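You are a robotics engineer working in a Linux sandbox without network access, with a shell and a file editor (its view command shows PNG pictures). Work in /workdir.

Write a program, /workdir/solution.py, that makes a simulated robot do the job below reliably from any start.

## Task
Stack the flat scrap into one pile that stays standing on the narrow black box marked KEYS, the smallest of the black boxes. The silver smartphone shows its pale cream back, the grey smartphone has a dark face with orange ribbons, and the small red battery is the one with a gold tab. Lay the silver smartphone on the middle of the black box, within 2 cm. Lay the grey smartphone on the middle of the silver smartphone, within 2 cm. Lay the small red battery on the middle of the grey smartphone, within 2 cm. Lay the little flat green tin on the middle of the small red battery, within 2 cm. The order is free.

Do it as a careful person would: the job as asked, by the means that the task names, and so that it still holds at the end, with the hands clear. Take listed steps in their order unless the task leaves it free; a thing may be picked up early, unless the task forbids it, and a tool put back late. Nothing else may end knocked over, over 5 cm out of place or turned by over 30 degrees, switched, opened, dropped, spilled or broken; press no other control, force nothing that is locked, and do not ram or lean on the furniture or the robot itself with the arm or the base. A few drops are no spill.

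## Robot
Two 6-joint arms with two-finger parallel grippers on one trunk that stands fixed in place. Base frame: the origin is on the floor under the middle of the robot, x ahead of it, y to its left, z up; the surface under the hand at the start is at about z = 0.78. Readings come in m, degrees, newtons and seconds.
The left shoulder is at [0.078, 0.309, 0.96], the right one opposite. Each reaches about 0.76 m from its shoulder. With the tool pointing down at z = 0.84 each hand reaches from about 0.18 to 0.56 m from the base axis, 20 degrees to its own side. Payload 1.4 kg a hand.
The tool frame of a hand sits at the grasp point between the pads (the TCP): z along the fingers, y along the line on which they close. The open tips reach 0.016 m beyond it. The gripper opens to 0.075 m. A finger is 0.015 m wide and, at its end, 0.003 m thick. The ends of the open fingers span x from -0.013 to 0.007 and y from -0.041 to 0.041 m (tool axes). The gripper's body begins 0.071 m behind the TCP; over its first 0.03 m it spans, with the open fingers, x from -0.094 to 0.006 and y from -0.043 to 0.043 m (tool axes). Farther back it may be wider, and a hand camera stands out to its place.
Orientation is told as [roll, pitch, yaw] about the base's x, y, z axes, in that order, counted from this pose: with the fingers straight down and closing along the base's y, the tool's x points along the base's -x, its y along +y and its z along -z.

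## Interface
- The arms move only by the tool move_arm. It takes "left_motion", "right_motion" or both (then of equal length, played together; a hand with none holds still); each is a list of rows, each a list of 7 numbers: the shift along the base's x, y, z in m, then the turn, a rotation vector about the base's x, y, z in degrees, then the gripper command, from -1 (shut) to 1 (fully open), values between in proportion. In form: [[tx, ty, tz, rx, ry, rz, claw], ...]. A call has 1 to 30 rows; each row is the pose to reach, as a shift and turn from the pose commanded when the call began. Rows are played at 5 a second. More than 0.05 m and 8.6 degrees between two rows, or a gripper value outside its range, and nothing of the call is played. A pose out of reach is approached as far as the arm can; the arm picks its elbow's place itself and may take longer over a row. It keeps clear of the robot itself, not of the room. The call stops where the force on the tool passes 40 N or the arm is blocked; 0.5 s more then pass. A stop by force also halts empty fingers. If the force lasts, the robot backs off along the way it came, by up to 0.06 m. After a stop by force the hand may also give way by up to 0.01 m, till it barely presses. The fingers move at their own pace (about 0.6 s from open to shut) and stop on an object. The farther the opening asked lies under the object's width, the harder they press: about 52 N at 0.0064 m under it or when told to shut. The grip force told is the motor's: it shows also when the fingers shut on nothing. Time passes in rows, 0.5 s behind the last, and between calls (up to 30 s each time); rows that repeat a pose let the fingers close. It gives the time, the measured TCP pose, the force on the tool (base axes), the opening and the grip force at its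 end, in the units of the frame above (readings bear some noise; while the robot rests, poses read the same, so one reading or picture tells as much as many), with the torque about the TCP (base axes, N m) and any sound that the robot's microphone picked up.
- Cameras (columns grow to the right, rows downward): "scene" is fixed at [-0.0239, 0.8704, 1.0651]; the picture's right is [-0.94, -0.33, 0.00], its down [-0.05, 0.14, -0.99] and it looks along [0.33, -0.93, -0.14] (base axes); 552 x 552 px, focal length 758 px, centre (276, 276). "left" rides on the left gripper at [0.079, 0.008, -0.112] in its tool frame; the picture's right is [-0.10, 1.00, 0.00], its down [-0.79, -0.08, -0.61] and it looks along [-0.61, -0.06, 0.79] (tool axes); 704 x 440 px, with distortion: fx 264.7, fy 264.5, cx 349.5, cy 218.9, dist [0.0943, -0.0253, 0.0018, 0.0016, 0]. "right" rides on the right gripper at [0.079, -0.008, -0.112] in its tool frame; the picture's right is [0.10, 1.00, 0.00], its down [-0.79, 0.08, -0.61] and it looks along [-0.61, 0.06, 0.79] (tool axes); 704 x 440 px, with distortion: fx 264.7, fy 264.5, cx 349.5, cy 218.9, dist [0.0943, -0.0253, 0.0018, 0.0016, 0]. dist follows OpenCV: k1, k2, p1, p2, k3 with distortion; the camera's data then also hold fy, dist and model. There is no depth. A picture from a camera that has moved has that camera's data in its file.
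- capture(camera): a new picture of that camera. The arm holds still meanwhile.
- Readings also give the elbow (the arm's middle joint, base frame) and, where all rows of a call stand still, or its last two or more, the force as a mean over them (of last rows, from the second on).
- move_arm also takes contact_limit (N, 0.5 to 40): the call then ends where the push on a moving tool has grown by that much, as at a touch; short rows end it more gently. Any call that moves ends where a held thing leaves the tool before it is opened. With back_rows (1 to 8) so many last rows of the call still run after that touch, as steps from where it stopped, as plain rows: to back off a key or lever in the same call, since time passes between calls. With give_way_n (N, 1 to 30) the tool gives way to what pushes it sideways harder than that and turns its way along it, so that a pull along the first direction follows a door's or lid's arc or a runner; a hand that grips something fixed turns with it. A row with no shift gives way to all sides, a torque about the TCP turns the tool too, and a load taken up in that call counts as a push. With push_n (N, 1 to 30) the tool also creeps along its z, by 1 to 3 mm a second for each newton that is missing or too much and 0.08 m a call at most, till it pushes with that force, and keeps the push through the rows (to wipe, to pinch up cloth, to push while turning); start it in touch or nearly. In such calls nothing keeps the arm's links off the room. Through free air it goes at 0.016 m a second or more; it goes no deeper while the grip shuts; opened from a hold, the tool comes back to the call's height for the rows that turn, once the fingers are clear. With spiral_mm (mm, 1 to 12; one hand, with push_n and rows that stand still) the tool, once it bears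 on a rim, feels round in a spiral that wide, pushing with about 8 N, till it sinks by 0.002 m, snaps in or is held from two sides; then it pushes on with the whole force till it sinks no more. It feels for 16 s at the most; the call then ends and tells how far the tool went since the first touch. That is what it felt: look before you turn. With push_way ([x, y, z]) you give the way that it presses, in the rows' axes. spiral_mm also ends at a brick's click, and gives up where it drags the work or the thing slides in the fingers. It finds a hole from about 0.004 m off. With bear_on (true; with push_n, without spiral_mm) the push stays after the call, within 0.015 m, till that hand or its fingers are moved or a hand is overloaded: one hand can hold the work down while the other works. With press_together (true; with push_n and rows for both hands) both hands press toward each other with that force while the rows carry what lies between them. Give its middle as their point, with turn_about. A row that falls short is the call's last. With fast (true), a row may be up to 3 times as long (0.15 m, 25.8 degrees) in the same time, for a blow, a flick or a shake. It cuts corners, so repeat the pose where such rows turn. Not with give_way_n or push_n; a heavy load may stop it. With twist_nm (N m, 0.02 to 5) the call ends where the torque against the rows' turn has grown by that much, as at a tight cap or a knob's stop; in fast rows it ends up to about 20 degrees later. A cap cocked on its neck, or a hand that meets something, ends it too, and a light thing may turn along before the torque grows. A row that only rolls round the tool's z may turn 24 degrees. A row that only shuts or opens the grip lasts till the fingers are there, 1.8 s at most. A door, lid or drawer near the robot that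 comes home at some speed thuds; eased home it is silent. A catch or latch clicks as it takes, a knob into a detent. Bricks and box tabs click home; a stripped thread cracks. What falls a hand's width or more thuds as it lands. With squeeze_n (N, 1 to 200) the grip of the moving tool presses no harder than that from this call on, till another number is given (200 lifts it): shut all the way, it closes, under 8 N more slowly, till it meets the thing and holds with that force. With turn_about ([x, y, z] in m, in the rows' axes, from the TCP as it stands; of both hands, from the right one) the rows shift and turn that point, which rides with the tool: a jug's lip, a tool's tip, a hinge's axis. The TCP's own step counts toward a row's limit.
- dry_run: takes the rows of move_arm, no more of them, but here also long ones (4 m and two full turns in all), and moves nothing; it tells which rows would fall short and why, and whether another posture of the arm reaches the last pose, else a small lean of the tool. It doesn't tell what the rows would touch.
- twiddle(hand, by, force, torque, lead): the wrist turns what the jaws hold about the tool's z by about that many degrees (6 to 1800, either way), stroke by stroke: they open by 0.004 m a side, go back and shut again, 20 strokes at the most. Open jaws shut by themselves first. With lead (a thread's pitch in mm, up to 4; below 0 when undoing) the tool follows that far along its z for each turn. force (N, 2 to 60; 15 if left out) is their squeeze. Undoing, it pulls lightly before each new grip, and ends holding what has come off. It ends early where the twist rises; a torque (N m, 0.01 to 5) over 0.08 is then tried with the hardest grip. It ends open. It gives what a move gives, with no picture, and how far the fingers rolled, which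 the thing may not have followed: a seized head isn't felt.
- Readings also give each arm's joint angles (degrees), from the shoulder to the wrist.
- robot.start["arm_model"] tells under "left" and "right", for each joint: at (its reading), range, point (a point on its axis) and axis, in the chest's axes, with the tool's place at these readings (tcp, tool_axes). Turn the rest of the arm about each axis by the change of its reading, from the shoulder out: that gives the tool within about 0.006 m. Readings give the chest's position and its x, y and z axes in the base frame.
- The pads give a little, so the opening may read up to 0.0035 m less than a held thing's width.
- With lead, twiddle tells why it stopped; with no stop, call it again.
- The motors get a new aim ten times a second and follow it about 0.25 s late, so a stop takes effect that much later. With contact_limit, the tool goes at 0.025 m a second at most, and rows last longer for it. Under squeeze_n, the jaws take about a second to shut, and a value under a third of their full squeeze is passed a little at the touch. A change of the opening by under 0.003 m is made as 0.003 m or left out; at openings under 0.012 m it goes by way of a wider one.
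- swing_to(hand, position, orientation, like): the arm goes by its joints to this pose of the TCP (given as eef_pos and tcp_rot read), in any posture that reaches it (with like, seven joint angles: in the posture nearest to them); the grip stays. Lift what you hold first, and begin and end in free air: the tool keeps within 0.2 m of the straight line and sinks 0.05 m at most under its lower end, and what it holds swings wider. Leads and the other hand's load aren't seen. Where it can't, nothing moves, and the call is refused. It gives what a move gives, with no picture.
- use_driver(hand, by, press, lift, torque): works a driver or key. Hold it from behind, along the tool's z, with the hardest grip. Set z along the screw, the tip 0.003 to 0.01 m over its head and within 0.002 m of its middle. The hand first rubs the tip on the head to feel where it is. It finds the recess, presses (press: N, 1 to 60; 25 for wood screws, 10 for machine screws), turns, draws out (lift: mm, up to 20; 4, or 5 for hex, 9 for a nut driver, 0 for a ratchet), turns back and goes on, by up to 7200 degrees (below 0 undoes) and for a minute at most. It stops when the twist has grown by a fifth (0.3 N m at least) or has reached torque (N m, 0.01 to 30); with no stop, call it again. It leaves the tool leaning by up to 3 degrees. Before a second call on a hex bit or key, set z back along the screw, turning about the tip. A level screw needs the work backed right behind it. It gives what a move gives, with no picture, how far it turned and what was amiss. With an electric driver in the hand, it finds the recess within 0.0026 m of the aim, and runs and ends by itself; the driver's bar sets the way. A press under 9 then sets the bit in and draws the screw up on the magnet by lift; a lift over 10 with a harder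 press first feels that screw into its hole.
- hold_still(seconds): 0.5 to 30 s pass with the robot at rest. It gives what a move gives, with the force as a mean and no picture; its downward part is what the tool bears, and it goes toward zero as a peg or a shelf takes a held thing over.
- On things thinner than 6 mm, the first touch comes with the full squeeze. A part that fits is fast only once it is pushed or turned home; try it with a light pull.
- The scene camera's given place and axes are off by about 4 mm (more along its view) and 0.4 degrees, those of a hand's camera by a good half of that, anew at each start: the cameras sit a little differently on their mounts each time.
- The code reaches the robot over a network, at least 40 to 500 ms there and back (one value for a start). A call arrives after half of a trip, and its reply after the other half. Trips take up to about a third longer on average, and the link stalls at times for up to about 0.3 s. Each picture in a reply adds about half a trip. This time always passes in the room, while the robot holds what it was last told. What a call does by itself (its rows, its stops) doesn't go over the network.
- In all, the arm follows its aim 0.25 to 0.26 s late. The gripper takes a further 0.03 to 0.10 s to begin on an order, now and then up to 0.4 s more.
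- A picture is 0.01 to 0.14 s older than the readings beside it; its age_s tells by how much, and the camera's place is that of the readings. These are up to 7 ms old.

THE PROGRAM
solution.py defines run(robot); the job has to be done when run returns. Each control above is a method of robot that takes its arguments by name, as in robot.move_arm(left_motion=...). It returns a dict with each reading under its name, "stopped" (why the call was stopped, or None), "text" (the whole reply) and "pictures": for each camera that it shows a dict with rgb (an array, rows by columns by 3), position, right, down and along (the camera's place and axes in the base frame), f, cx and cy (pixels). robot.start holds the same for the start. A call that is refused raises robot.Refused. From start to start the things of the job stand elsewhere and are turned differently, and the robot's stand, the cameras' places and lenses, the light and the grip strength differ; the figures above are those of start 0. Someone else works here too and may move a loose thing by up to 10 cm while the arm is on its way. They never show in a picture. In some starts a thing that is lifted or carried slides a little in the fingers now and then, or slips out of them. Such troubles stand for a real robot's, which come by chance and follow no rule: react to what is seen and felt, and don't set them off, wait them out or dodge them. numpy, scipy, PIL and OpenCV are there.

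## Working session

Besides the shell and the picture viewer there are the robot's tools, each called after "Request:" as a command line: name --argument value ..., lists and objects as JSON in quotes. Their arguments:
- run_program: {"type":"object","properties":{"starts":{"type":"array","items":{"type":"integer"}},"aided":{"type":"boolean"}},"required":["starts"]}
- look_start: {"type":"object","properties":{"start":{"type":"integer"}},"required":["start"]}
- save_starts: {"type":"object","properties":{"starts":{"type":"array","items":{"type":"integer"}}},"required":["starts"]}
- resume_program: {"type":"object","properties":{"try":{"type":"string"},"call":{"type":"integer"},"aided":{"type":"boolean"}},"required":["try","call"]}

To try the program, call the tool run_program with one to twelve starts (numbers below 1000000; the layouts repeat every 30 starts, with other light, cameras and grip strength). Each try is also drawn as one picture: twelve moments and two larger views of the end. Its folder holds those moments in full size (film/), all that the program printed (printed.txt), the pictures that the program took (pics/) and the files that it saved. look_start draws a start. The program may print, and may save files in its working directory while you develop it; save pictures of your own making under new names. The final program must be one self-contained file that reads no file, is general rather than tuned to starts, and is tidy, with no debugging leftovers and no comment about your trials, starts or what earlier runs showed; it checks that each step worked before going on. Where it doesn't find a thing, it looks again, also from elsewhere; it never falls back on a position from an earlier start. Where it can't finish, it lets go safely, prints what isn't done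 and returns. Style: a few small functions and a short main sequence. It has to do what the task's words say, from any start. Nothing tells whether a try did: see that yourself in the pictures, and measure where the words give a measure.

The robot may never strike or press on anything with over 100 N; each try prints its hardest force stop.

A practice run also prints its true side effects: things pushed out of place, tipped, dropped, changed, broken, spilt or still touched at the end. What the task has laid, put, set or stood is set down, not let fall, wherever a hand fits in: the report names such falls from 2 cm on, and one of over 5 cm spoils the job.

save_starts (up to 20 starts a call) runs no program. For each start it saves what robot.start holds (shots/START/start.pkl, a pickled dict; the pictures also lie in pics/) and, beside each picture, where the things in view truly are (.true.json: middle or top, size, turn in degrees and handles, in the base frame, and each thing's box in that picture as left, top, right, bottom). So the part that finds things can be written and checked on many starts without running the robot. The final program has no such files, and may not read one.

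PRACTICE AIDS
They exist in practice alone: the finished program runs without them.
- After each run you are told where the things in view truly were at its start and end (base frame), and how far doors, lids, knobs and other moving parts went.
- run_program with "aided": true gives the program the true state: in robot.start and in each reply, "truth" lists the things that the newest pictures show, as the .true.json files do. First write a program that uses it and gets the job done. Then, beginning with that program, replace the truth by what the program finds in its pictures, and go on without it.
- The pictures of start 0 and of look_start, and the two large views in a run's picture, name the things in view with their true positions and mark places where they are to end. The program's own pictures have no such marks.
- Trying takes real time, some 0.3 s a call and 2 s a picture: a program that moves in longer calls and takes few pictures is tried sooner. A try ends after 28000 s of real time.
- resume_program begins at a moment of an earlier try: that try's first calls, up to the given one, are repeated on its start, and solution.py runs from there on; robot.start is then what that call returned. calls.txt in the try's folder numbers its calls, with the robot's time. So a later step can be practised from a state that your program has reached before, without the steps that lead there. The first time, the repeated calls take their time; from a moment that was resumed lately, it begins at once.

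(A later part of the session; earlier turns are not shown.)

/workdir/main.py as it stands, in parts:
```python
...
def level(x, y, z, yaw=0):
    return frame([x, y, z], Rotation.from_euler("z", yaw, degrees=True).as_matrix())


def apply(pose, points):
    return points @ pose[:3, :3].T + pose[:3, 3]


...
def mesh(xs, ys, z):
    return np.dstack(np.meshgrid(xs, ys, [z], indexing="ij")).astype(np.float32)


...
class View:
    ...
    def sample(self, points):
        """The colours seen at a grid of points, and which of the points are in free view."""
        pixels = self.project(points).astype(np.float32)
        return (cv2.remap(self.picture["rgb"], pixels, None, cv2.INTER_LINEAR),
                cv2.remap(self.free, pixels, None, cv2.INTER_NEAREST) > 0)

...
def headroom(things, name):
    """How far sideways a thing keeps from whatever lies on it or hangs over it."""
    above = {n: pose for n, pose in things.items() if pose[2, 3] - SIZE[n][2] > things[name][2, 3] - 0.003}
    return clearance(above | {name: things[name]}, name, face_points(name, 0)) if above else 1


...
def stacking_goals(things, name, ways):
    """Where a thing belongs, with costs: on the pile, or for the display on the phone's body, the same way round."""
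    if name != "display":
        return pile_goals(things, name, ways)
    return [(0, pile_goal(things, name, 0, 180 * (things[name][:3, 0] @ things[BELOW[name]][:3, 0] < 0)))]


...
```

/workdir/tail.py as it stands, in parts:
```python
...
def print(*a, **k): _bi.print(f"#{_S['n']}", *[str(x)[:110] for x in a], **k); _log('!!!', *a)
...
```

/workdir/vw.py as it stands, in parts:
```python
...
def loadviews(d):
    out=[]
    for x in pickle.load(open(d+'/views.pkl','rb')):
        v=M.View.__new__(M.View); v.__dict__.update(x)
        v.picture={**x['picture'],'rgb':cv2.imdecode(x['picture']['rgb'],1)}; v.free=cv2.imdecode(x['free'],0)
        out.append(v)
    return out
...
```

```bash
cd /workdir && sed -n 420,965p main.py
```

```text
        """How near the arm is to full stretch, the wrist's bend, full fold and the wrist's twist; 1 is the limit."""
        pose = nudge(pose, -self.error)
        wrist = apply(pose, np.array([-0.044, 0, -0.166])) - self.base
        radius = np.linalg.norm(wrist[:2])
        out = wrist[:2] / radius
        pitch = np.arctan2(pose[2, 2], pose[:2, 2] @ out)
        r, z = radius - 0.02 - 0.074 * np.cos(pitch), wrist[2] - 0.074 * np.sin(pitch)
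        stretch = np.hypot(r, z) / 0.516
        bend = np.degrees(np.arctan2(z, r) - np.arccos(min(stretch, 1)) - pitch)
        twist = np.degrees(np.arccos(np.clip(pose[:3, 0] @ np.r_[out * np.sin(pitch), -np.cos(pitch)], -1, 1)))
        return (stretch - 0.88) / 0.105, (bend - 80) / 19, (0.3 - stretch) / 0.1, (twist - 94) / 15

    def within_reach(self, pose):
        """The pose, drawn in toward the arm's base as far as the reach needs."""
        inward = unit(self.base[:2] - pose[:2, 3])
        nearer = (level(*(inward * d), 0) @ pose for d in np.arange(0, 0.2, 0.002))
        return next((p for p in nearer if max(self.strains(p)[:2]) <= 1), pose)

    def coordinates(self, pose):
        """Position, yaw, lean and roll, with the yaw counted the way round that the wrist can go."""
        yaw, pitch, roll = Rotation.from_matrix(pose[:3, :3] @ DOWN).as_euler("ZYX", degrees=True)
        x, y, _ = pose[:3, 3] - self.base
        back = np.degrees(np.arctan2(y, x)) - 180
        return np.r_[pose[:3, 3], back + (yaw - back) % 360, -pitch, roll]

    def check(self, reply):
        """Takes a call's readings: it must have run through, and gripping fingers must have kept their gap."""
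        self.reply = reply
        if self.pinch and abs(self.gap() - self.pinch) > 0.0009:
            self.pinch = None
            raise Setback(f"the {self.name} hand has lost its hold")
        if reply["stopped"]:
            raise Setback(f"the {self.name} arm stopped: {reply['stopped']}")

    def play(self, poses):
        """Plays poses as steps from where the hand is now."""
        steps = [offset(pose, self.pose()) for pose in poses]
        lead_in = int(max(np.linalg.norm(steps[0][:3]) / 0.045, np.linalg.norm(steps[0][3:]) / 0.14))
        steps[:1] = np.linspace(0, steps[0], lead_in + 2)[1:]
        rows = [[*s[:3], *np.degrees(s[3:]), 2 * self.opening / WIDE - 1] for s in steps]
        try:
            self.check(self.robot.move_arm(**{self.name + "_motion": rows}))
        except self.robot.Refused as refusal:
            raise Setback(f"a move was refused: {refusal}")

    def rest(self):
        """Waits till the arm has stopped swaying."""
        for _ in range(8):
            before = self.pose()
            self.check(self.robot.hold_still(seconds=0.5))
            if np.linalg.norm(offset(self.pose(), before)[:3]) < 0.0005:
                break

    def move(self, goal, pace):
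        """Eases along a straight line, which is bent inward where it leaves the reach."""
        line = np.linspace(self.coordinates(self.pose()), self.coordinates(goal), 20)
        line[1:, :3] = [self.within_reach(hand_pose(p[:3], *p[3:]))[:3, 3] for p in line[1:]]
        steps = np.diff(line, axis=0)
        along = np.cumsum(np.maximum(np.linalg.norm(steps[:, :3], axis=1) / pace, abs(steps[:, 3:]).sum(1) / 7) + 1e-6)
        path, rows = interp1d(np.r_[0, along / along[-1]], line, axis=0), np.pi / 2 * along[-1]
        legs = int(rows / 26) + 1
        shares = np.sin(np.linspace(0, np.pi / 2, int(rows / legs) + 2)[1:]) ** 2
        for leg in range(legs):
            self.play([hand_pose(p[:3], *p[3:]) for p in path((leg + np.r_[shares, 1]) / legs)])

    def settle(self, goal):
        """Moves to a pose and takes up what the soft joints leave over."""
        goal = self.within_reach(goal)
        for _ in range(4):
            self.move(goal, 0.012)
            rest = offset(goal, self.pose())
            if np.linalg.norm(rest[:3]) < 0.0015 and np.linalg.norm(rest[3:]) < 0.012:
                break

    def travel(self, goal, height, opening=None):
        """Goes up and over the goal, with the finger tips at least this high above the bench."""
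        def aloft(pose):
            return raised(pose, max(0, height - tip_height(pose)))

        start = aloft(self.pose())
        for _ in range(3):
            if start[2, 3] - self.pose()[2, 3] > 0.005:
                self.move(start, 0.015)
        self.opening = opening or self.opening
        if goal is not None:
            self.move(aloft(goal), 0.03)
        self.rest()

    def lower(self, goal, depth):
        """Sinks to this pose and up to depth beyond. If it comes to bear on something, it eases off and says so."""
        push = 0
        while (height := self.pose()[2, 3] - goal[2, 3]) > -depth:
            force = self.reply[self.name + "_wrist_force"][2]
            if push >= np.clip(0.004 + 2 * height, 0.004, 0.02) or push and force > 7:
                self.play([raised(self.pose(), push)] * 2)
                return True
            step = np.clip(height / 2.5, 0.002, 0.006)
            free = height > 0.004 and not push
            self.play([raised(goal, height - step) if free else raised(self.pose(), -step)] * 2)
            push = push + step if self.pose()[2, 3] - goal[2, 3] > height - 0.3 * step else 0
        return False

    def lift(self, height):
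        """Rises in steps so short that the joints' friction can't draw the hand sideways."""
        start = self.pose()
        for _ in range(20):
            risen = self.pose()[2, 3] - start[2, 3]
            if risen >= height:
                break
            self.play([raised(start, risen + np.clip(height, 0.0012, 0.004))] * 2)

    def set_opening(self, opening):
        self.opening, self.pinch = opening, None
        self.play([self.pose()] * 6)

    def park(self):
        rest = hand_pose([0.28, 0.42 * self.side, 0.98])
        if apart(self.pose(), rest) > 0.05:
            self.travel(rest, 0.1)


# ---------------------------------------------------------------- planning

LEANS = {0: 0, 10: 0.5, 20: 1, 30: 1.5, 38: 3.2, 45: 5}  # degrees, and what each costs
RIBBON, RIBBON_WIDTH = level(-0.017, 0.012, 0.0145, -20), 0.009  # the crown of the arch on the display


@dataclass
class Grip:
    name: str
    arm: Arm
    pose: np.ndarray  # of the hand, in the thing's frame
    width: float
    opening: float
    cost: float


def grips(name, arms):
    """The ways to pinch a thing at its middle, the finger tips level with its underside; the display by its ribbon."""
    length, width, depth = SIZE[name]
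    spot, turns = level(0, 0, -depth), range(0, 360, 90 if length < 0.06 else 180)
    if name == "display":
        spot, width = RIBBON @ level(0, 0, -0.0095, 90), RIBBON_WIDTH
    for arm, turn, lean, play in itertools.product(arms, turns, LEANS, (0.022, 0.012)):
        hand = hand_pose([0, 0, 0], 0, lean)
        pose = spot @ level(0, 0, 0, turn) @ frame([-0.005, 0, 0] - apply(hand, TIP)) @ hand
        across = length if turn % 180 else width
        yield Grip(name, arm, pose, across, across + play, LEANS[lean] + turn % 180 / 180 + 1.5 * (play < 0.02))


def blocks(things, but):
    """The other things as upright blocks: pose of the top, and half length and width."""
    for name, pose in things.items():
        if name != but:
            yield pose, np.array(SIZE[name][:2]) / 2
            if name in ("grey phone", "display"):
                yield pose @ RIBBON, np.array([RIBBON_WIDTH / 2, 0.015])


def face_points(name, z, margin=0):
    return mesh(*(np.linspace(-1, 1, 15) * (size / 2 + margin) for size in SIZE[name][:2]), z)


def clearance(things, name, points):
    """How far points in a thing's frame keep from whatever stands higher than its underside."""
    pose = things[name]
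    gaps = [np.linalg.norm(np.maximum(np.c_[abs(p[:, :2]) - half, p[:, 2]], 0), axis=1).min()
            for top, half in blocks(things, name) if top[2, 3] > pose[2, 3] - SIZE[name][2] + 0.003
            for p in [apply(inv(top) @ pose, points.reshape(-1, 3))]]
    return min(gaps, default=1)


def headroom(things, name):
    """How far sideways a thing keeps from whatever lies on it or hangs over it."""
    above = {n: pose for n, pose in things.items() if pose[2, 3] - SIZE[n][2] > things[name][2, 3] - 0.003}
    return clearance(above | {name: things[name]}, name, face_points(name, 0)) if above else 1


def grip_cost(things, grip, least_room=0.002):
    """How awkward a grip is where its thing lies: infinite if the hand doesn't reach or fit, or can't lift it out."""
    strain = max(0, *grip.arm.strains(raised(things[grip.name] @ grip.pose, 0.015)))
    if strain > 1:
        return np.inf
    hand = apply(grip.pose, hand_points(grip.opening))
    room = min(clearance(things, grip.name, hand), headroom(things, grip.name) - 0.002)
    return np.inf if room < least_room else grip.cost + 4 * strain ** 2 + 500 * max(0.008 - room, 0)


def takeable(things, ways):
    return [grip for grip in ways if grip_cost(things, grip) < np.inf]


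def lies_on_pile(things, name, leeway):
    x, y, z = (inv(things[BELOW[name]]) @ things[name])[:3, 3]
    return np.hypot(x, y) < leeway and abs(z - SIZE[name][2]) < 0.004 and things[name][2, 2] > 0.99


def piled(things):
    """The names of the things that lie on the pile, from the box up; the last one only if it is well centred."""
    names = list(itertools.takewhile(lambda n: n in things and (n == "box" or lies_on_pile(things, n, 0.019)), PILE))
    return names[:-1] if names[1:] and not lies_on_pile(things, names[-1], LEEWAY[names[-1]]) else names


def pile_goal(things, name, shift=0, turn=0):
    return things[BELOW[name]] @ level(shift, -0.2 * shift, SIZE[name][2], turn)


def crowding(things, name, ways):
    """How awkward a pile that goes on from this thing would make it to take the later things near it."""
    cost = 0
    for later in PILE[PILE.index(name) + 1:]:
        if later in things and apart(things[later], things[name]) < 0.13:
            cost += min(grip_cost(things, grip, 0.006) for grip in ways[later])
        things = things | {later: pile_goal(things, later)}
    return cost


def pile_goals(things, name, ways):
    """The poses that a thing can have on the pile, each with a cost that favours the middle, room and lying in line."""
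    line = things["box" if name == "grey phone" else BELOW[name]][:3, 0]
    for shift, turn in itertools.product(SHIFTS.get(name, [0]), range(0, 360, 15)):
        after = things | {name: pile_goal(things, name, shift, turn)}
        room = clearance(after, name, face_points(name, -SIZE[name][2]))
        if room > 0.006:
            cost = 400 * shift + 2 * abs(after[name][:3, 1] @ line) + 300 * max(0.011 - room, 0)
            yield cost + crowding(after, name, ways), after[name]


def stacking_goals(things, name, ways):
    """Where a thing belongs, with costs: on the pile, or for the display on the phone's body, the same way round."""
    if name != "display":
        return pile_goals(things, name, ways)
    return [(0, pile_goal(things, name, 0, 180 * (things[name][:3, 0] @ things[BELOW[name]][:3, 0] < 0)))]


def free_spots(things, name, front):
    """Poses on the open bench, clear of the other things and the pile, each with a cost that favours the middle."""
    def radius(n):
        return np.hypot(*SIZE["silver phone" if n == "box" else n][:2]) / 2

    spots = [level(front + x, y, BENCH + SIZE[name][2])
             for x in np.arange(0.015 + radius(name), 0.27 - radius(name), 0.02) for y in np.arange(-0.3, 0.25, 0.02)]
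    spots = [spot for spot in spots
             if all(apart(spot, pose) > radius(name) + radius(n) + 0.01 for n, pose in things.items() if n != name)]
    spots = sorted(((10 * apart(spot, level(0.3, 0, 0)), spot) for spot in spots), key=first_item)
    return [(cost, spot @ level(0, 0, 0, turn)) for cost, spot in spots[:40:2] for turn in range(0, 360, 45)]


def cheapest(options):
    """The option of least finite cost, or None."""
    return min((option for option in options if option[0] < np.inf), key=first_item, default=None)


def deliveries(things, ways, goals):
    """For each of the grips that can lay its thing at one of the goals: the cost, the grip and that goal."""
    goals = [(cost, goal) for cost, goal in goals if cost < np.inf]
    best = (cheapest((cost + grip_cost(things | {grip.name: goal}, grip), grip, goal) for cost, goal in goals)
            for grip in ways)
    return [option for option in best if option]


def best_move(things, options):
    return cheapest((cost + grip_cost(things, grip), grip, goal) for cost, grip, goal in options)


def move_aside(things, name, ways, front):
    """The best move of a thing to a free spot, or None."""
    return best_move(things, deliveries(things, takeable(things, ways[name]), free_spots(things, name, front)))


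def move_on(things, name, ways, front):
    """The best move of a thing to the pile, else to a spot from which another grip gets it there, or None."""
    onward = deliveries(things, ways[name], stacking_goals(things, name, ways))
    if (move := best_move(things, onward)) or not takeable(things, ways[name]):
        return move
    spots = [(cost + then[0], spot) for cost, spot in free_spots(things, name, front)
             if (then := best_move(things | {name: spot}, onward))]
    return best_move(things, deliveries(things, takeable(things, ways[name]), spots))


def moves(things, name, ways, front):
    """Moves that bring a thing nearer the pile: its own, that of a neighbour in its way, that of the pile's top."""
    def without(names):
        return {n: pose for n, pose in things.items() if n not in names}

    yield move_on(things, name, ways, front)
    later = [n for n in PILE[len(piled(things)) + 1:] if n in things]
    for count in range(1, len(later) + 1):
        for others in itertools.combinations(later, count):
            if move_on(without(others), name, ways, front):
                yield from (move_aside(things, other, ways, front) for other in others)
    if any(takeable(without(piled(things)[1:]), ways[n]) and not takeable(things, ways[n]) for n in [name, *later]):
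        yield move_aside(things, piled(things)[-1], ways, front)


def plan(things, name, ways, front):
    """The grip and goal of the next move."""
    for move in filter(None, moves(things, name, ways, front)):
        return move[1:]
    raise Setback(f"no way to move the {name}")


# ---------------------------------------------------------------- the job

class Job:
    def __init__(self, robot):
        self.arms = [Arm(robot, "right", -1), Arm(robot, "left", 1)]
        self.map, self.front = [], None
        self.ways = {name: list(grips(name, self.arms)) for name in BELOW}
        self.things, self.last_seen, self.held = {}, {}, None
        self.shaken = False  # whether the display may have slid on the grey phone

    def look(self, arm):
        view = arm.view()
        if len(align([view], self.map)):
            arm.error = offset(view.hand(), arm.read_pose())
        return view

    def survey(self, shift):
        """Looks over the bench with both hands' cameras, from places moved by shift, and finds the things."""
        views, readings = [], []
        self.arms[1].park()
        for arm in self.arms:
            for x, y, z, lean in (0.28, 0.05, 0.97, 0), (0.45, 0.13, 0.96, 10), (0.29, 0.24, 0.98, 0):
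                arm.travel(hand_pose([x + shift[0], (y + shift[1]) * arm.side, z], 0, lean), 0.1, WIDE)
                views.append(arm.view())
                readings.append(arm.read_pose())
            arm.park()
        specks = align(views, self.map)
        if len(specks) < 200:
            raise Setback("the bench isn't seen")
        if not self.map:
            self.map, self.front = views, np.percentile(specks[:, 0], 0.3)
        for arm, view, reading in zip(self.arms, views[::3], readings[::3]):
            arm.error = offset(view.hand(), reading)
        self.last_seen |= self.things
        self.things = self.find_all(views)

    def find_all(self, views):
        """Finds the things from the top of the pile down. What is hidden by others is taken to have stayed."""
        found = {}
        for name in reversed(IN_PARTS if self.shaken else PILE):
            last = self.last_seen.get(name)
            near = [] if last is None else [pose for pose in found.values() if apart(pose, last) < 0.05]
            if any(pose[2, 3] > last[2, 3] + 0.003 for pose in near):
                likeness, pose = fit(views, name, last)
                pose = pose if likeness > 0.6 else last
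            else:
                pose = locate(views, name, self.searches(views, name))
            if pose is not None or near and name == "box":
                found[name] = last if pose is None else pose
        if "display" in found:
            found.setdefault("phone body", body_under(found["display"]))
        return found

    def searches(self, views, name):
        """Sets of guesses at a thing's pose: where it was, moved along with the pile, on the bench, on other things."""
        depth, known = SIZE[name][2], self.last_seen
        if name in known:
            yield [known[name]]
        if name in piled(known)[1:]:
            yield guesses(views, name, self.front, known[name], 0.13)
        if name == "display":
            yield guesses(views, name, self.front, level(0, 0, BENCH + SIZE["grey phone"][2]))
        yield guesses(views, name, self.front, level(0, 0, BENCH + depth))
        if name != "box":
            for top, _ in blocks(known, name):
                yield guesses(views, name, self.front, raised(top, depth), 0.06)

    def confirm(self, view, name):
        """Sees whether a thing is still in its place, and notes where it is now."""
        last = self.things[name]
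        pose = locate([view], name, [[last], guesses([view], name, self.front, last, 0.13)])
        if pose is not None:
            self.things[name] = pose
        return pose is not None and not differ(pose, last)

    def pick(self, grip):
        name, arm = grip.name, grip.arm
        arm.travel(self.things[name] @ grip.pose, 0.075, grip.opening)
        for height in 0.035, 0.015, None:
            if not self.confirm(self.look(arm), name):
                raise Setback(f"the {name} has moved")
            if height:
                arm.settle(raised(self.things[name] @ grip.pose, height))
        self.held = grip
        self.straddle(grip)
        arm.set_opening(0)
        slack = 0.001 if name == "grey phone" else 0.004  # its display alone is only a little narrower
        likeness, pose = fit([self.look(arm)], name, self.things[name])
        if likeness < FAINT or abs(arm.gap() - grip.width + 0.0006) > slack:
            raise Setback(f"the fingers missed the {name}")
        across = arm.pose()[:3, 1]
        arm.correct(across * (across @ (pose @ grip.pose - arm.pose())[:3, 3]))
        self.held, arm.pinch = replace(grip, pose=inv(pose) @ arm.pose()), arm.gap()
        arm.lift(0.008)

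    def straddle(self, grip):
        """Lowers the open fingers beside a thing, till their tips touch the bench or nearly what it lies on."""
        arm, goal = grip.arm, self.things[grip.name] @ grip.pose
        if tip_height(goal) > 0.003:
            arm.lower(raised(goal, 0.0025), 0)
        elif not arm.lower(goal, 0.01):
            raise Setback("the fingers don't feel the bench")
        elif tip_height(arm.pose()) < arm.height_doubt:
            arm.correct(np.array([0, 0, -tip_height(arm.pose())]))
            arm.height_doubt = 0.003
        if arm.pose()[2, 3] - goal[2, 3] > np.clip(0.65 * SIZE[grip.name][2], 0.003, 0.0045):
            raise Setback("something is in the fingers' way")

    def watch_hold(self):
        """Takes a picture, notes how the held thing has slid in the fingers, and masks it in that picture."""
        name, arm = self.held.name, self.held.arm
        view = self.look(arm)
        pose = locate([view], name, [[view.hand() @ inv(self.held.pose)]], FAINT)
        if pose is None:
            raise Setback(f"the {name} has slid in the fingers")
        self.held = replace(self.held, pose=inv(pose) @ view.hand())
        view.hide(apply(pose, np.vstack([face for _, face in FACES[name]]) / 1000))
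        return view

    def carrying_height(self):
        """The height of the finger tips at which the held thing clears all others, though the arm dips on its way."""
        name, hand = self.held.name, self.held.arm.pose()
        underside = apply(hand @ inv(self.held.pose), face_points(name, -SIZE[name][2]))
        highest = max((top[2, 3] for top, _ in blocks(self.things, name)), default=BENCH)
        return highest + 0.023 + tip_height(hand) - underside[..., 2].min()

    def carry(self, hand):
        self.held.arm.travel(hand, self.carrying_height())

    def viewpoint(self, view, hand, name, tried):
        """An untried place over the bench, near a pose of the hand, from which a thing shows past the held one."""
        def cost(pose):
            hidden = 1 - view.sample(apply(view.hand() @ inv(pose), top))[1].mean()
            detour = 10 * (apart(view.hand(), pose) + apart(pose, hand)) + abs(offset(pose, hand)[5])
            distance = 10 * apart(pose @ inv(view.mount), self.things[name])
            strain = max(0, *self.held.arm.strains(pose))
            return 10 * hidden + detour + distance + strain ** 4 + 5 * any(apart(pose, old) < 0.05 for old in tried)

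        top = apply(self.things[name], face_points(name, 0, 0.01))
        shifts, rise = np.linspace(-0.105, 0.105, 15), self.carrying_height() - tip_height(hand)
        places = [nudge(hand, np.array([x, y, rise, 0, 0, turn]))
                  for x in shifts for y in shifts for turn in (-0.5, 0, 0.5)]
        return min((pose for pose in places if pose[0, 3] > self.front + 0.025), key=cost, default=hand)

    def aim(self):
        """The held thing's goal on the pile, after a fresh look at the pile from beside it."""
        name, support = self.held.name, BELOW[self.held.name]
        view, tried = self.watch_hold(), []
        for _ in range(4):
            options = deliveries(self.things, [self.held], stacking_goals(self.things, name, self.ways))
            if not options:
                break
            goal, last = options[0][2], self.things[support]
            tried.append(self.viewpoint(view, goal @ self.held.pose, support, tried))
            self.carry(tried[-1])
            view = self.watch_hold()
            if self.confirm(view, support):
                return self.things[support] @ inv(last) @ goal
        raise Setback(f"the {support} isn't where the {name} can be laid on it")

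    def place(self, goal):
        name, arm = self.held.name, self.held.arm
        self.carry(goal @ self.held.pose)
        for height in 0.02, 0.013:
            arm.settle(raised(goal @ self.held.pose, height))
            self.watch_hold()
        hand, origin = goal @ self.held.pose, self.things[name]
        self.things[name] = goal
        if not arm.lower(hand, 0.005) or arm.pose()[2, 3] > hand[2, 3] + 0.007:
            self.things[name] = origin
            raise Setback(f"the {name} doesn't come to rest at the right height")
        self.let_go()
        if not self.confirm(self.look(arm), name):
            raise Setback(f"the {name} has not stayed where it was laid")

    def let_go(self):
        """Opens the hand, with the finger tips raised just enough not to drag what is under them, and leaves."""
        arm = self.held.arm
        arm.lift(0.0008)
        arm.set_opening(min(arm.gap() + 0.014, WIDE))
        self.held = None
        arm.lift(0.008)
        arm.travel(None, tip_height(arm.pose()) + 0.03)

    def put_down(self):
        """Lays whatever is still in a hand back in its place if that is near, else on a free spot of the bench."""
        if not self.held:
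            return
        name, arm = self.held.name, self.held.arm
        self.shaken |= name == "grey phone" and not arm.pinch
        arm.rest()
        if arm.opening == 0 and arm.gap() > 0.004:
            if apart(arm.pose(), self.things[name] @ self.held.pose) > 0.012:
                spots = deliveries(self.things, [self.held], free_spots(self.things, name, self.front))
                goal = spots[0][2] if spots else self.things[name]
                self.carry(goal @ self.held.pose)
                self.look(arm)
                self.things[name] = goal
            arm.lower(self.things[name] @ self.held.pose, 0.03)
        self.let_go()

    def transfer(self, grip, goal):
        """Moves a thing to a spot on the bench, or onto the thing that it belongs on."""
        stacking = goal[2, 3] - SIZE[grip.name][2] > BENCH + 0.003
        grip.cost += 0.5  # so that a grip which keeps failing gives way to others
        for arm in self.arms:
            if arm is not grip.arm:
                arm.park()
        self.pick(grip)
        self.place(self.aim() if stacking else goal)
        if stacking and grip.name == "display":
            del self.things["phone body"]
            self.things["grey phone"], self.shaken = self.things.pop("display"), False

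    def missing(self):
        return PILE[len(piled(self.things)):]

    def build(self):
        """Moves things till the pile is whole."""
        for _ in range(10):
            if not self.missing():
                return
            name = "display" if self.shaken else self.missing()[0]
            if name not in self.things:
                raise Setback(f"the {name} isn't seen")
            self.transfer(*plan(self.things, name, self.ways, self.front))


def run(robot):
    job = Job(robot)
    for shift in [(0, 0), (0, 0), (-0.03, 0.04), (0.02, -0.04)] * 4:
        try:
            job.put_down()
            job.survey(shift)
            if not job.missing():
                print("The pile stands.")
                return
            job.build()
        except Setback as setback:
            print(f"Setback: {setback}.")
    for step in job.put_down, job.put_down, *(arm.park for arm in job.arms):
        with contextlib.suppress(Setback):
            step()
    print("Not done: the pile is unchecked or lacks these things:", *job.missing(), sep="\n  ")
```

```bash
cd /workdir && cat tail.py && ls runs | tail -20 && ls runs/023_start132 runs/023_start132/film | head -40; diff main_v9.py main.py | head -300
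```

```text
# ======== development logging ========
import pickle as _pk, time as _tm, sys as _sys, builtins as _bi
np.set_printoptions(precision=1, suppress=True, linewidth=200)
_U = np.array([1e3] * 3 + [57.3] * 3)
_S = {'n': 0, 'views': [], 'truth': {}}
_F = open('log.txt', 'w')
def _log(*a): _bi.print(*a, file=_F, flush=True)
def print(*a, **k): _bi.print(f"#{_S['n']}", *[str(x)[:110] for x in a], **k); _log('!!!', *a)
def _p6(T):
    return np.r_[T[:3, 3] * 1e3, Rotation.from_matrix(T[:3, :3]).as_euler('ZYX', degrees=True)]
def _who(k=2):
    f = _sys._getframe(k); o = []
    while f and len(o) < 3:
        if not f.f_code.co_name.startswith(('_', '<')): o.append(f.f_code.co_name)
        f = f.f_back
    return '<'.join(o)
_play = Arm.play
def _lplay(self, poses, **o):
    b = self.pose()
    try: _play(self, poses, **o)
    finally:
        r = self.reply
        _log(f"  #{_S['n']} t{r['clock']} {self.name[0]} {_who()} n{len(poses)} ask{offset(poses[-1], b)[:3]*1e3} got{offset(self.pose(), b)[:3]*1e3} rot{offset(self.pose(), poses[-1])[3:]*57.3} z{tip_height(self.pose())*1e3:.1f} F{r[self.name+'_wrist_force']} o{r[self.name+'_opening']} g{r[self.name+'_gripper_force']}", *[f'{k}:{v}' for k, v in r.items() if 'sound' in k or 'heard' in k], *([r['text'][:400]] if r['stopped'] else []))
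Arm.play = _lplay
_rest = Arm.rest
def _lrest(self):
    b = self.pose(); c = _S['n']; _rest(self); k = _S['n'] - c
    if np.linalg.norm(offset(self.pose(), b)[:3]) > 0.0005: _log('  REST', k, offset(self.pose(), b) * _U)
Arm.rest = _lrest
_view = Arm.view
def _lview(self):
    v = _view(self); v.n = _S['n']; v.arm = self.name; v.free0 = v.free.copy(); v.gap = self.gap(); _S['views'].append(v); return v
Arm.view = _lview
_corr = Arm.correct
def _lcorr(self, shift):
    _corr(self, shift); _log('CORRECT', self.name, shift * 1e3, '->', self.mount[:3, 3] * 1e3)
Arm.correct = _lcorr
_align = align
def align(views, fixed=()):
    b = [v.hand() for v in views]; out = _align(views, fixed)
    if len(views) == 1: _log(f"LOOK #{views[0].n} specks {len(out)} change{offset(views[0].hand(), b[0])*_U} err{offset(views[0].hand(), views[0].read @ views[0].mount)*_U} tipz {tip_height(views[0].hand())*1e3:.1f}")
    else: _log('SURVEY', len(out), 'front', np.percentile(out[:, 0], 0.3).round(3))
    return out
_fit = fit
def fit(views, name, pose, ways=LYING):
    s, T = _fit(views, name, pose, ways)
    if _sys._getframe(1).f_code.co_name != '<genexpr>':
        _log(f"  FIT {_who()} {name} s={s:.2f} own{offset(inv(pose) @ T, np.eye(4))*_U} at{_p6(T)}")
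        views[0].__dict__.setdefault('fits', []).append((name, pose, T, s, _who()))
    elif s > 0.4: _log(f"    guess {name} s={s:.2f} at{_p6(T)}")
    return s, T
_fa = Job.find_all
def _lfa(self, views):
    f = _fa(self, views)
    for n in IN_PARTS if self.shaken else PILE: _log('FOUND', n, _p6(f[n]) if n in f else None)
    return f
Job.find_all = _lfa
_plan = plan
def plan(things, name, *a):
    t = _tm.process_time(); g, goal = _plan(things, name, *a)
    _log('PLAN', g.name, g.arm.name, Rotation.from_matrix(g.pose[:3, :3] @ DOWN).as_euler('ZYX', degrees=True), 'open', round(g.opening, 3), 'strain', np.round(g.arm.strains(things[g.name] @ g.pose), 1), np.round(g.arm.strains(goal @ g.pose), 1), 'to', _p6(goal), 'cpu', round(_tm.process_time() - t, 1))
    if goal[2, 3] < 0.8: print('via bench:' if goal[2, 3] - SIZE[g.name][2] < 0.783 else 'refit', g.name)
    return g, goal
class _Proxy:
    def __init__(s, r):
        s.r = r; s.start = dict(r.start); s.Refused = r.Refused
        if not {'left', 'right'} <= set(s.start.get('pictures') or {}):
            s.start['pictures'] = {c: r.capture(camera=c)['pictures'][c] for c in ('left', 'right')}
    def __getattr__(s, k):
        def f(**a):
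            _S['n'] += 1; return getattr(s.r, k)(**a)
        return f
_SEED = {}
_SHAKEN = False
_init = Job.__init__
def _linit(self, robot):
    _init(self, robot); self.last_seen = {n: level(x / 1e3, y / 1e3, z / 1e3, a) for n, (x, y, z, a) in _SEED.items()}; self.shaken = _SHAKEN
Job.__init__ = _linit
_run = run
def run(robot):
    try: _run(_Proxy(robot))
    finally:
        _log('CPU', _tm.process_time(), 'calls', _S['n'], 'pictures', len(_S['views']))
        _pk.dump([{**{k: x for k, x in v.__dict__.items() if k not in ('picture', 'free', 'free0', 'marks', 'rays')}, 'picture': {**v.picture, 'rgb': cv2.imencode('.png', v.picture['rgb'])[1]}, 'free': cv2.imencode('.png', v.free0)[1]} for v in _S['views']], open('views.pkl', 'wb'))
018_start71
018_start75
018_start77
018_start80
018_start93
019_start93
020_start103
020_start116
020_start67
020_start70
020_start83
020_start89
021_start67
022_start121
022_start122
022_start125
022_start132
022_start142
022_start148
023_start132
runs/023_start132:
calls.txt
film
film.png
log.txt
pics
printed.txt
solution.py
views.pkl

runs/023_start132/film:
00_0s.png
01_55s.png
02_80s.png
03_114s.png
04_144s.png
05_214s.png
06_281s.png
07_447s.png
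08_583s.png
09_919s.png
10_1121s.png
11_1288s.png
20a21
> IN_PARTS = ["box", "silver phone", "phone body", "display", "battery", "tin"]  # the grey phone's display lies loose
22,23c23,25
<         "grey phone": (0.090, 0.050, 0.0095), "battery": (0.044, 0.024, 0.005), "tin": (0.029, 0.021, 0.006)}
< BELOW = dict(zip(PILE[1:], PILE))
---
>         "grey phone": (0.090, 0.050, 0.0095), "phone body": (0.090, 0.050, 0.007), "display": (0.085, 0.049, 0.0025),
>         "battery": (0.044, 0.024, 0.005), "tin": (0.029, 0.021, 0.006)}
> BELOW = dict(zip(PILE[1:], PILE)) | {"display": "phone body"}
247,248c249
< BODY = (slab(outline(90, 50, 6, (0, 0, -2.5)), 7, (150, 141, 123), (65, 58, 49))
<         + [((35, 35, 35), outline(87, 47, 5, (0, 0, -2.5)))])
---
> BODY = slab(outline(90, 50, 6), 7, (150, 141, 123), (65, 58, 49)) + [((35, 35, 35), outline(87, 47, 5))]
255c256,258
<     "grey phone": BODY + DISPLAY,
---
>     "grey phone": moved(level(0, 0, -2.5), BODY) + DISPLAY,
>     "phone body": BODY,
>     "display": DISPLAY,
277,281d279
< def painted_points(half):
<     """The points of a model's top plane, in metres, that the pixels of its painting stand for."""
<     return mesh(np.arange(-half[0], half[0] + 1), np.arange(-half[1], half[1] + 1), 0) / 1000
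< 
< 
301c299
<     grid = painted_points(half)
---
>     grid = mesh(np.arange(-half[0], half[0] + 1), np.arange(-half[1], half[1] + 1), 0) / 1000
381,394c379,383
< def midway(view, pose):
<     """The pose halfway between the grey phone's loose display and its body, so that the fingers close on both."""
<     def likeness(shift):
<         x, y, yaw = shift
<         model = paint(moved(level(x, y, 0, yaw), BODY) + DISPLAY, eye, half)[0]
<         return shown @ unit(contrast(model, seen, 1.5, 6))
< 
<     eye, half = apply(inv(pose), view.pose[:3, 3]) * 1000, np.array([72, 52])
<     rgb, seen = view.sample(apply(pose, painted_points(half)))
<     shown = unit(contrast(rgb, seen, 1.5, 6))
<     best = max(itertools.product(range(-15, 16, 5), range(-18, 19, 3), range(-21, 22, 7)), key=likeness)
<     if likeness(best) < likeness((0, 0, 0)) + 0.05:
<         return pose
<     return pose @ level(best[0] / 2000, best[1] / 2000, 0, best[2] / 2)
---
> def body_under(display):
>     """A guess at the pose of the grey phone's body, where the display hides it."""
>     x, y, z = display[:3, 3]
>     top = max(z - SIZE["display"][2], BENCH + SIZE["phone body"][2])
>     return level(x, y, top, np.degrees(np.arctan2(display[1, 0], display[0, 0])))
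545,546d533
<         if opening == 0:
<             self.pinch = self.gap()
556a544
> RIBBON, RIBBON_WIDTH = level(-0.017, 0.012, 0.0145, -20), 0.009  # the crown of the arch on the display
570c558
<     """The ways to pinch a thing at its middle, with the finger tips level with its underside."""
---
>     """The ways to pinch a thing at its middle, the finger tips level with its underside; the display by its ribbon."""
572c560,562
<     turns = range(0, 360, 90 if length < 0.06 else 180)
---
>     spot, turns = level(0, 0, -depth), range(0, 360, 90 if length < 0.06 else 180)
>     if name == "display":
>         spot, width = RIBBON @ level(0, 0, -0.0095, 90), RIBBON_WIDTH
575c565
<         pose = level(0, 0, -depth, turn) @ frame([-0.005, 0, 0] - apply(hand, TIP)) @ hand
---
>         pose = spot @ level(0, 0, 0, turn) @ frame([-0.005, 0, 0] - apply(hand, TIP)) @ hand
585,586c575,576
<             if name == "grey phone":
<                 yield pose @ level(-0.017, 0.012, 0.0145, -20), np.array([0.0045, 0.015])
---
>             if name in ("grey phone", "display"):
>                 yield pose @ RIBBON, np.array([RIBBON_WIDTH / 2, 0.015])
657a648,654
> def stacking_goals(things, name, ways):
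>     """Where a thing belongs, with costs: on the pile, or for the display on the phone's body, the same way round."""
>     if name != "display":
>         return pile_goals(things, name, ways)
>     return [(0, pile_goal(things, name, 0, 180 * (things[name][:3, 0] @ things[BELOW[name]][:3, 0] < 0)))]
> 
> 
695c692
<     onward = deliveries(things, ways[name], pile_goals(things, name, ways))
---
>     onward = deliveries(things, ways[name], stacking_goals(things, name, ways))
709c706
<     later = [n for n in PILE[PILE.index(name) + 1:] if n in things]
---
>     later = [n for n in PILE[len(piled(things)) + 1:] if n in things]
715c712
<         yield move_aside(things, BELOW[name], ways, front)
---
>         yield move_aside(things, piled(things)[-1], ways, front)
731c728
<         self.ways = {name: list(grips(name, self.arms)) for name in PILE[1:]}
---
>         self.ways = {name: list(grips(name, self.arms)) for name in BELOW}
732a730
>         self.shaken = False  # whether the display may have slid on the grey phone
763c761
<         for name in reversed(PILE):
---
>         for name in reversed(IN_PARTS if self.shaken else PILE):
772a771,772
>         if "display" in found:
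>             found.setdefault("phone body", body_under(found["display"]))
781a782,783
>         if name == "display":
>             yield guesses(views, name, self.front, level(0, 0, BENCH + SIZE["grey phone"][2]))
795,801d796
<     def sight(self, arm, name):
<         """Where to take a thing, by a new picture."""
<         view = self.look(arm)
<         if not self.confirm(view, name):
<             raise Setback(f"the {name} has moved")
<         return midway(view, self.things[name]) if name == "grey phone" else self.things[name]
< 
805,808c800,804
<         for height in 0.035, 0.015:
<             arm.settle(raised(self.sight(arm, name) @ grip.pose, height))
<         self.things[name] = self.sight(arm, name)
<         self.straddle(arm, self.things[name] @ grip.pose)
---
>         for height in 0.035, 0.015, None:
>             if not self.confirm(self.look(arm), name):
>                 raise Setback(f"the {name} has moved")
>             if height:
>                 arm.settle(raised(self.things[name] @ grip.pose, height))
809a806
>         self.straddle(grip)
811d807
<         shallow = apply(inv(self.things[name]) @ arm.pose(), TIP)[2] > -0.35 * SIZE[name][2]
814,815c810
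<         if likeness < FAINT or shallow or abs(arm.gap() - grip.width + 0.0006) > slack:
<             self.let_go()
---
>         if likeness < FAINT or abs(arm.gap() - grip.width + 0.0006) > slack:
818,819c813,814
<         arm.correct(across * (across @ (pose - arm.pose())[:3, 3]))
<         self.held = replace(grip, pose=inv(pose) @ arm.pose())
---
>         arm.correct(across * (across @ (pose @ grip.pose - arm.pose())[:3, 3]))
>         self.held, arm.pinch = replace(grip, pose=inv(pose) @ arm.pose()), arm.gap()
822c817
<     def straddle(self, arm, goal):
---
>     def straddle(self, grip):
823a819
>         arm, goal = grip.arm, self.things[grip.name] @ grip.pose
831c827
<         if arm.pose()[2, 3] > goal[2, 3] + 0.0045:
---
>         if arm.pose()[2, 3] - goal[2, 3] > np.clip(0.65 * SIZE[grip.name][2], 0.003, 0.0045):
875c871
<             options = deliveries(self.things, [self.held], pile_goals(self.things, name, self.ways))
---
>             options = deliveries(self.things, [self.held], stacking_goals(self.things, name, self.ways))
914a911
>         self.shaken |= name == "grey phone" and not arm.pinch
916,925c913,920
<         if arm.gap() < 0.01:
<             self.held, arm.opening = None, 0.004
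<             return
<         if apart(arm.pose(), self.things[name] @ self.held.pose) > 0.012:
<             spots = deliveries(self.things, [self.held], free_spots(self.things, name, self.front))
<             goal = spots[0][2] if spots else self.things[name]
<             self.carry(goal @ self.held.pose)
<             self.look(arm)
<             self.things[name] = goal
<         arm.lower(self.things[name] @ self.held.pose, 0.03)
---
>         if arm.opening == 0 and arm.gap() > 0.004:
>             if apart(arm.pose(), self.things[name] @ self.held.pose) > 0.012:
>                 spots = deliveries(self.things, [self.held], free_spots(self.things, name, self.front))
>                 goal = spots[0][2] if spots else self.things[name]
>                 self.carry(goal @ self.held.pose)
>                 self.look(arm)
>                 self.things[name] = goal
>             arm.lower(self.things[name] @ self.held.pose, 0.03)
927a923,935
>     def transfer(self, grip, goal):
>         """Moves a thing to a spot on the bench, or onto the thing that it belongs on."""
>         stacking = goal[2, 3] - SIZE[grip.name][2] > BENCH + 0.003
>         grip.cost += 0.5  # so that a grip which keeps failing gives way to others
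>         for arm in self.arms:
>             if arm is not grip.arm:
>                 arm.park()
>         self.pick(grip)
>         self.place(self.aim() if stacking else goal)
>         if stacking and grip.name == "display":
>             del self.things["phone body"]
>             self.things["grey phone"], self.shaken = self.things.pop("display"), False
> 
936c944
<             name = self.missing()[0]
---
>             name = "display" if self.shaken else self.missing()[0]
939,945c947
<             grip, goal = plan(self.things, name, self.ways, self.front)
<             grip.cost += 0.5  # so that a grip which keeps failing gives way to others
<             for arm in self.arms:
<                 if arm is not grip.arm:
<                     arm.park()
<             self.pick(grip)
<             self.place(self.aim() if goal[2, 3] > BENCH + SIZE["box"][2] else goal)
---
>             self.transfer(*plan(self.things, name, self.ways, self.front))
```

```bash
cd /workdir && cat vw.py && cat lg.sh && python -c "
import main as m, numpy as np
L=m.level
th={'box':L(.4426,-.1555,.8,-163.4),'silver phone':L(.4458,-.1531,.808,-165.9),'phone body':L(.4261,-.2283,.787,-31.1),'display':L(.3507,-.0017,.7825,0),'battery':L(.5244,-.0264,.785,-91),'tin':L(.5292,-.2102,.786,-24.6)}
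g=m.stacking_goals(th,'display',None)[0][1]
t2=th|{'display':g}
print(m.headroom(t2,'display'), m.headroom(th,'phone body'))
"
```

```text
import pickle, numpy as np, cv2, main as M
def loadviews(d):
    out=[]
    for x in pickle.load(open(d+'/views.pkl','rb')):
        v=M.View.__new__(M.View); v.__dict__.update(x)
        v.picture={**x['picture'],'rgb':cv2.imdecode(x['picture']['rgb'],1)}; v.free=cv2.imdecode(x['free'],0)
        out.append(v)
    return out
def sheet(d,ns,out,crop=(202,20,502,300),scale=1.5,cols=3,marks=False):
    V={v.n:v for v in loadviews(d)}; ims=[]
    for n in ns:
        v=V[n]; im=v.picture['rgb'][...,::-1].copy()
        x0,y0,x1,y1=crop; im=cv2.resize(im[y0:y1,x0:x1],None,fx=scale,fy=scale,interpolation=cv2.INTER_CUBIC)
        if marks:
            for name,p0,T,s,w in getattr(v,'fits',[]):
                if w.startswith('find'): continue
                l,wd,h=M.SIZE[name]
                P=v.project(M.apply(T,M.outline(l*1e3,wd*1e3,1)/1000))
                cv2.polylines(im,[((P-[x0,y0]+.5)*scale*16).astype(np.int32)],True,(255,255,0),1,cv2.LINE_AA,4)
        cv2.putText(im,str(n),(4,18),0,0.6,(0,255,255),2); ims.append(im)
    while len(ims)%cols: ims.append(ims[0]*0)
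    cv2.imwrite(out,np.vstack([np.hstack(ims[i:i+cols]) for i in range(0,len(ims),cols)]))
#!/bin/bash
# lg.sh run from to : log lines between call numbers
awk -v a=$2 -v b=$3 '{ if (match($0,/#[0-9]+/)) n=substr($0,RSTART+1,RLENGTH-1)+0; if (n>=a && n<=b) print }' runs/$1/log.txt | sed -e 's/<build<run//; s/<build//; s/  */ /g; s/\[ /[/g' | cut -c1-${4:-170}
0.0 0.0
```

View /workdir/runs/023_start132/film.png

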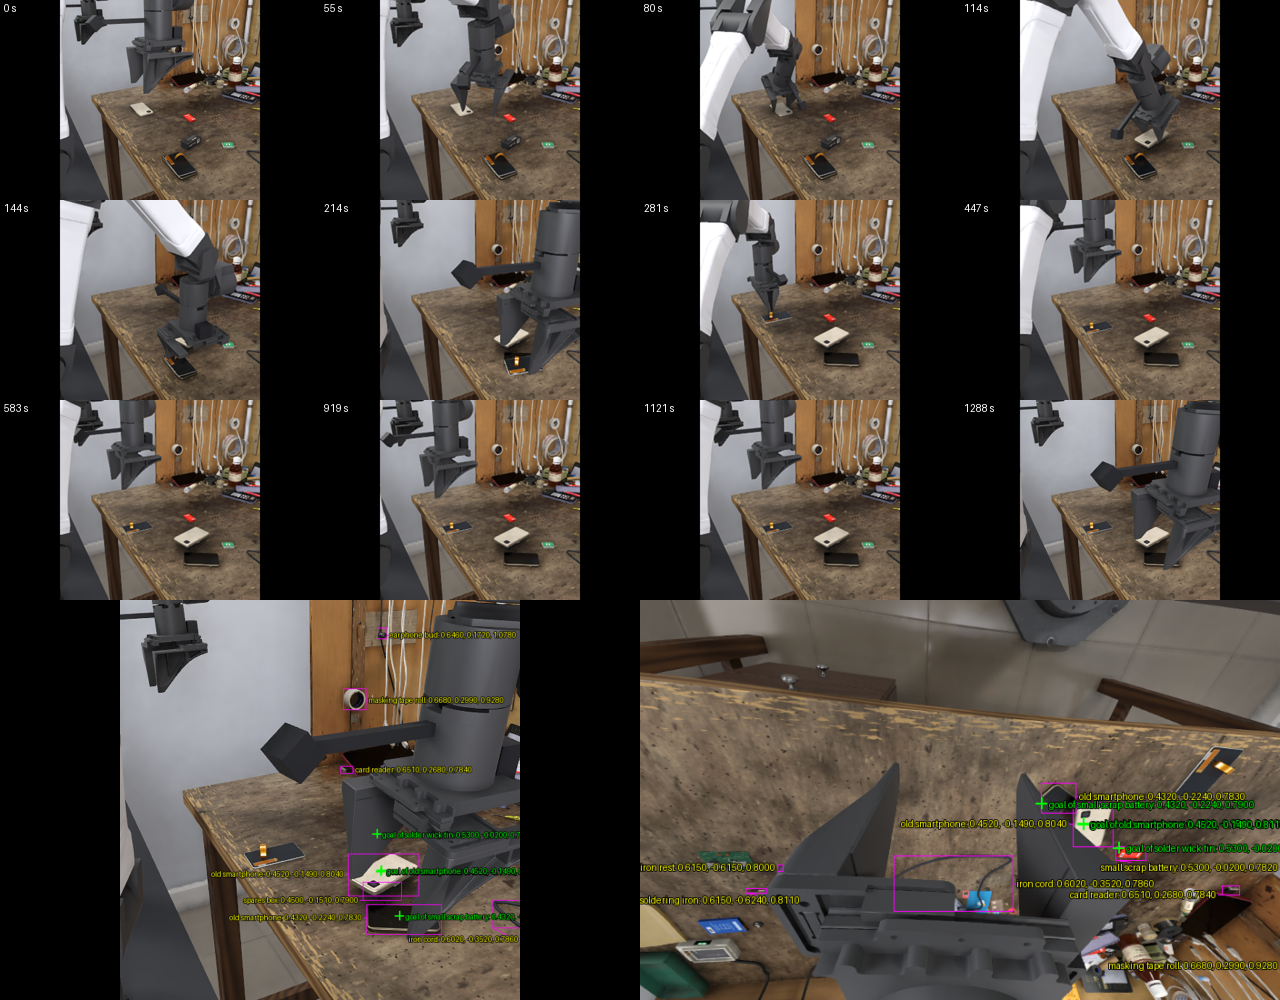

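```bash
cd /workdir && export OMP_NUM_THREADS=1 OPENBLAS_NUM_THREADS=1 && cat bodytest.py; cat fault.py mkfault.py inj1.py | head -120; python -c "
import vw, main as M, numpy as np, cv2
V=vw.loadviews('runs/023_start132')
print([v.n for v in V][:40])
T=M.level(.4261,-.2283,.787,-31.1)
ims=[]
g=M.mesh(np.arange(-.06,.06,.00033),np.arange(-.042,.042,.00033),0)
for v in V:
    if v.n in (52,88,91,94,99,110,113,116,145,148,151,154):
        rgb,seen=v.sample(M.apply(T,g)); im=cv2.cvtColor(rgb,cv2.COLOR_RGB2BGR); im=np.clip((im/255.)**0.6*255,0,255).astype(np.uint8); im[~seen]//=3
        cv2.putText(im,str(v.n),(4,18),0,0.6,(0,255,255),2); ims.append(im)
print(len(ims))
while len(ims)%4: ims.append(ims[0]*0)
cv2.imwrite('body_a.png',np.vstack([np.hstack(ims[i:i+4]) for i in range(0,len(ims),4)]))
"
```

```text
import sys,numpy as np,main as M,vw
from main import *
np.set_printoptions(precision=1,suppress=True,linewidth=200)
M.SIZE['body']=(0.09,0.05,0.007); M.SIZE['display']=(0.085,0.049,0.0025)
if 'body' not in M.FACES: M.FACES['body']=moved(level(0,0,2.5),M.BODY); M.FACES['display']=M.DISPLAY
def p6(T): return np.r_[T[:3,3]*1e3,Rotation.from_matrix(T[:3,:3]).as_euler('ZYX',degrees=True)]
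def top(views,name,front,z,k=2):
    r=sorted((fit(views,name,p) for p in guesses(views,name,front,level(0,0,z))),key=first_item,reverse=True)
    out=[r[0]]+[x for x in r if apart(x[1],r[0][1])>0.01][:k-1]
    l=fit(views,name,r[0][1],LOOSE)
    return ' | '.join(f'{s:.2f} {p6(T)}' for s,T in out+[l])
for run,front,sets in (('020_start67',0.34,[[228],[249],[283,286,289,294,297,300]]),('018_start93',0.236,[[241],[249],[267],[299,302,305,310,313,316],[352,355,358,363,366,369],[465,468,471,476,479,482],[487]]),('022_start132',0.269,[[125,128,131,136,139,142],[147],[157]]),('022_start148',0.33,[[3,6,9,14,17,20]])):
    V={v.n:v for v in vw.loadviews('runs/'+run)}
    for ns in sets:
        if run=='022_start148': ns=sorted(V)[:6]
        views=[V[n] for n in ns]
        print(run,ns)
        print('  body',top(views,'body',front,0.787))
        if len(ns)>1 or run=='022_start132':
            print('  disp hi',top(views,'display',front,0.7895,1)); print('  disp lo',top(views,'display',front,0.7825,1))

# ======== fault injection (aided practice only) ========
_BOXES = @BOXES@
_FAULTS = @FAULTS@
_place = Job.place
def _fplace(self, goal):
    name, arm = self.held.name, self.held.arm
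    f = _S.get('fault', {})
    if name not in f or goal[2, 3] < 0.8: return _place(self, goal)
    dx, dy, h, *on = f.pop(name)
    if on: goal = frame(self.things[on[0]][:3, 3] + [0, 0, SIZE[name][2]], goal[:3, :3])
    base = self.things[on[0] if on else BELOW[name]]
    hand = level(*(base[:2, :2] @ [dx / 1e3, dy / 1e3]), h / 1e3) @ goal @ self.held.pose
    self.carry(hand); arm.settle(hand); arm.set_opening(WIDE); arm.travel(None, tip_height(arm.pose()) + 0.04)
    print('INJECTED', name, dx, dy, h, on)
    arm.set_opening(0); raise Setback('injected')
Job.place = _fplace
_surv = Job.survey
def _fsurv(self, shift):
    try: _surv(self, shift)
    finally:
        for n, t in _S['truth'].items(): _log('TRUE', n, t)
Job.survey = _fsurv
_cap = _Proxy.__getattr__
def _fget(s, k):
    f = _cap(s, k)
    def g(**a):
        r = f(**a)
        for t in r.get('truth') or []:
            if t['name'] in ('old smartphone', 'spares box', 'small scrap battery', 'solder wick tin', 'phone display'):
                _S['truth'][t['name'] + str(round(max(t['size']), 3))] = (np.array(t['centre']) * 1e3, *[(k, v) for k, v in t.items() if k not in ('name', 'centre', 'size', 'box', 'handles')])
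        return r
    return g
_Proxy.__getattr__ = _fget
_run2 = run
def run(robot):
    b = [t['centre'][:2] for t in robot.start['truth'] if t['name'] == 'spares box']
    k = min(_BOXES, key=lambda k: np.linalg.norm(np.subtract(_BOXES[k], b[0])))
    _S['fault'] = dict(_FAULTS.get(k, {}))
    _run2(robot)

_build = Job.build
def _fbuild(self):
    if _S['n'] > 900: raise SystemExit
    _build(self)
Job.build = _fbuild
_pick = Job.pick
def _fpick(self, grip):
    if _S['n'] > 900: raise SystemExit
    _pick(self, grip)
Job.pick = _fpick
_surv2 = Job.survey
def _fsurv2(self, shift):
    _S['surveys'] = _S.get('surveys', 0) + 1
    if _S['surveys'] > 7: raise SystemExit
    _surv2(self, shift)
Job.survey = _fsurv2
_run3 = run
def run(robot):
    try: _run3(robot)
    except SystemExit: print('CAPPED')
import kin,sys
F=eval(sys.argv[1])
B={s:kin.things(s)['box']['centre'][:2] for s in F}
open('solution.py','w').write(open('main.py').read()+open('tail.py').read()+open('fault.py').read().replace('@BOXES@',repr(B)).replace('@FAULTS@',repr(F)))

# ======== injection: the grey phone drops at the first lift and only its display is caught again ========
_pick1 = Job.pick
def _ipick(self, grip):
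    _pick1(self, grip)
    if grip.name == 'grey phone' and not _S.get('done'):
        _S['done'] = True; arm = grip.arm; p = arm.pinch
        arm.pinch = None
        at = raised(self.things[grip.name] @ self.held.pose, 0.0085)
        arm.set_opening(arm.gap() + 0.004); arm.lower(at, 0); arm.set_opening(0)
        print('INJECTED gap', arm.gap(), tip_height(arm.pose()))
        arm.pinch = p; arm.lift(0.004)
Job.pick = _ipick
[3, 6, 9, 14, 17, 20, 25, 29, 34, 42, 48, 52, 56, 88, 91, 94, 99, 102, 105, 110, 113, 116, 121, 124, 127, 132, 135, 138, 143, 146, 149, 154, 157, 160, 165, 168, 171, 176, 179, 182]
9
```

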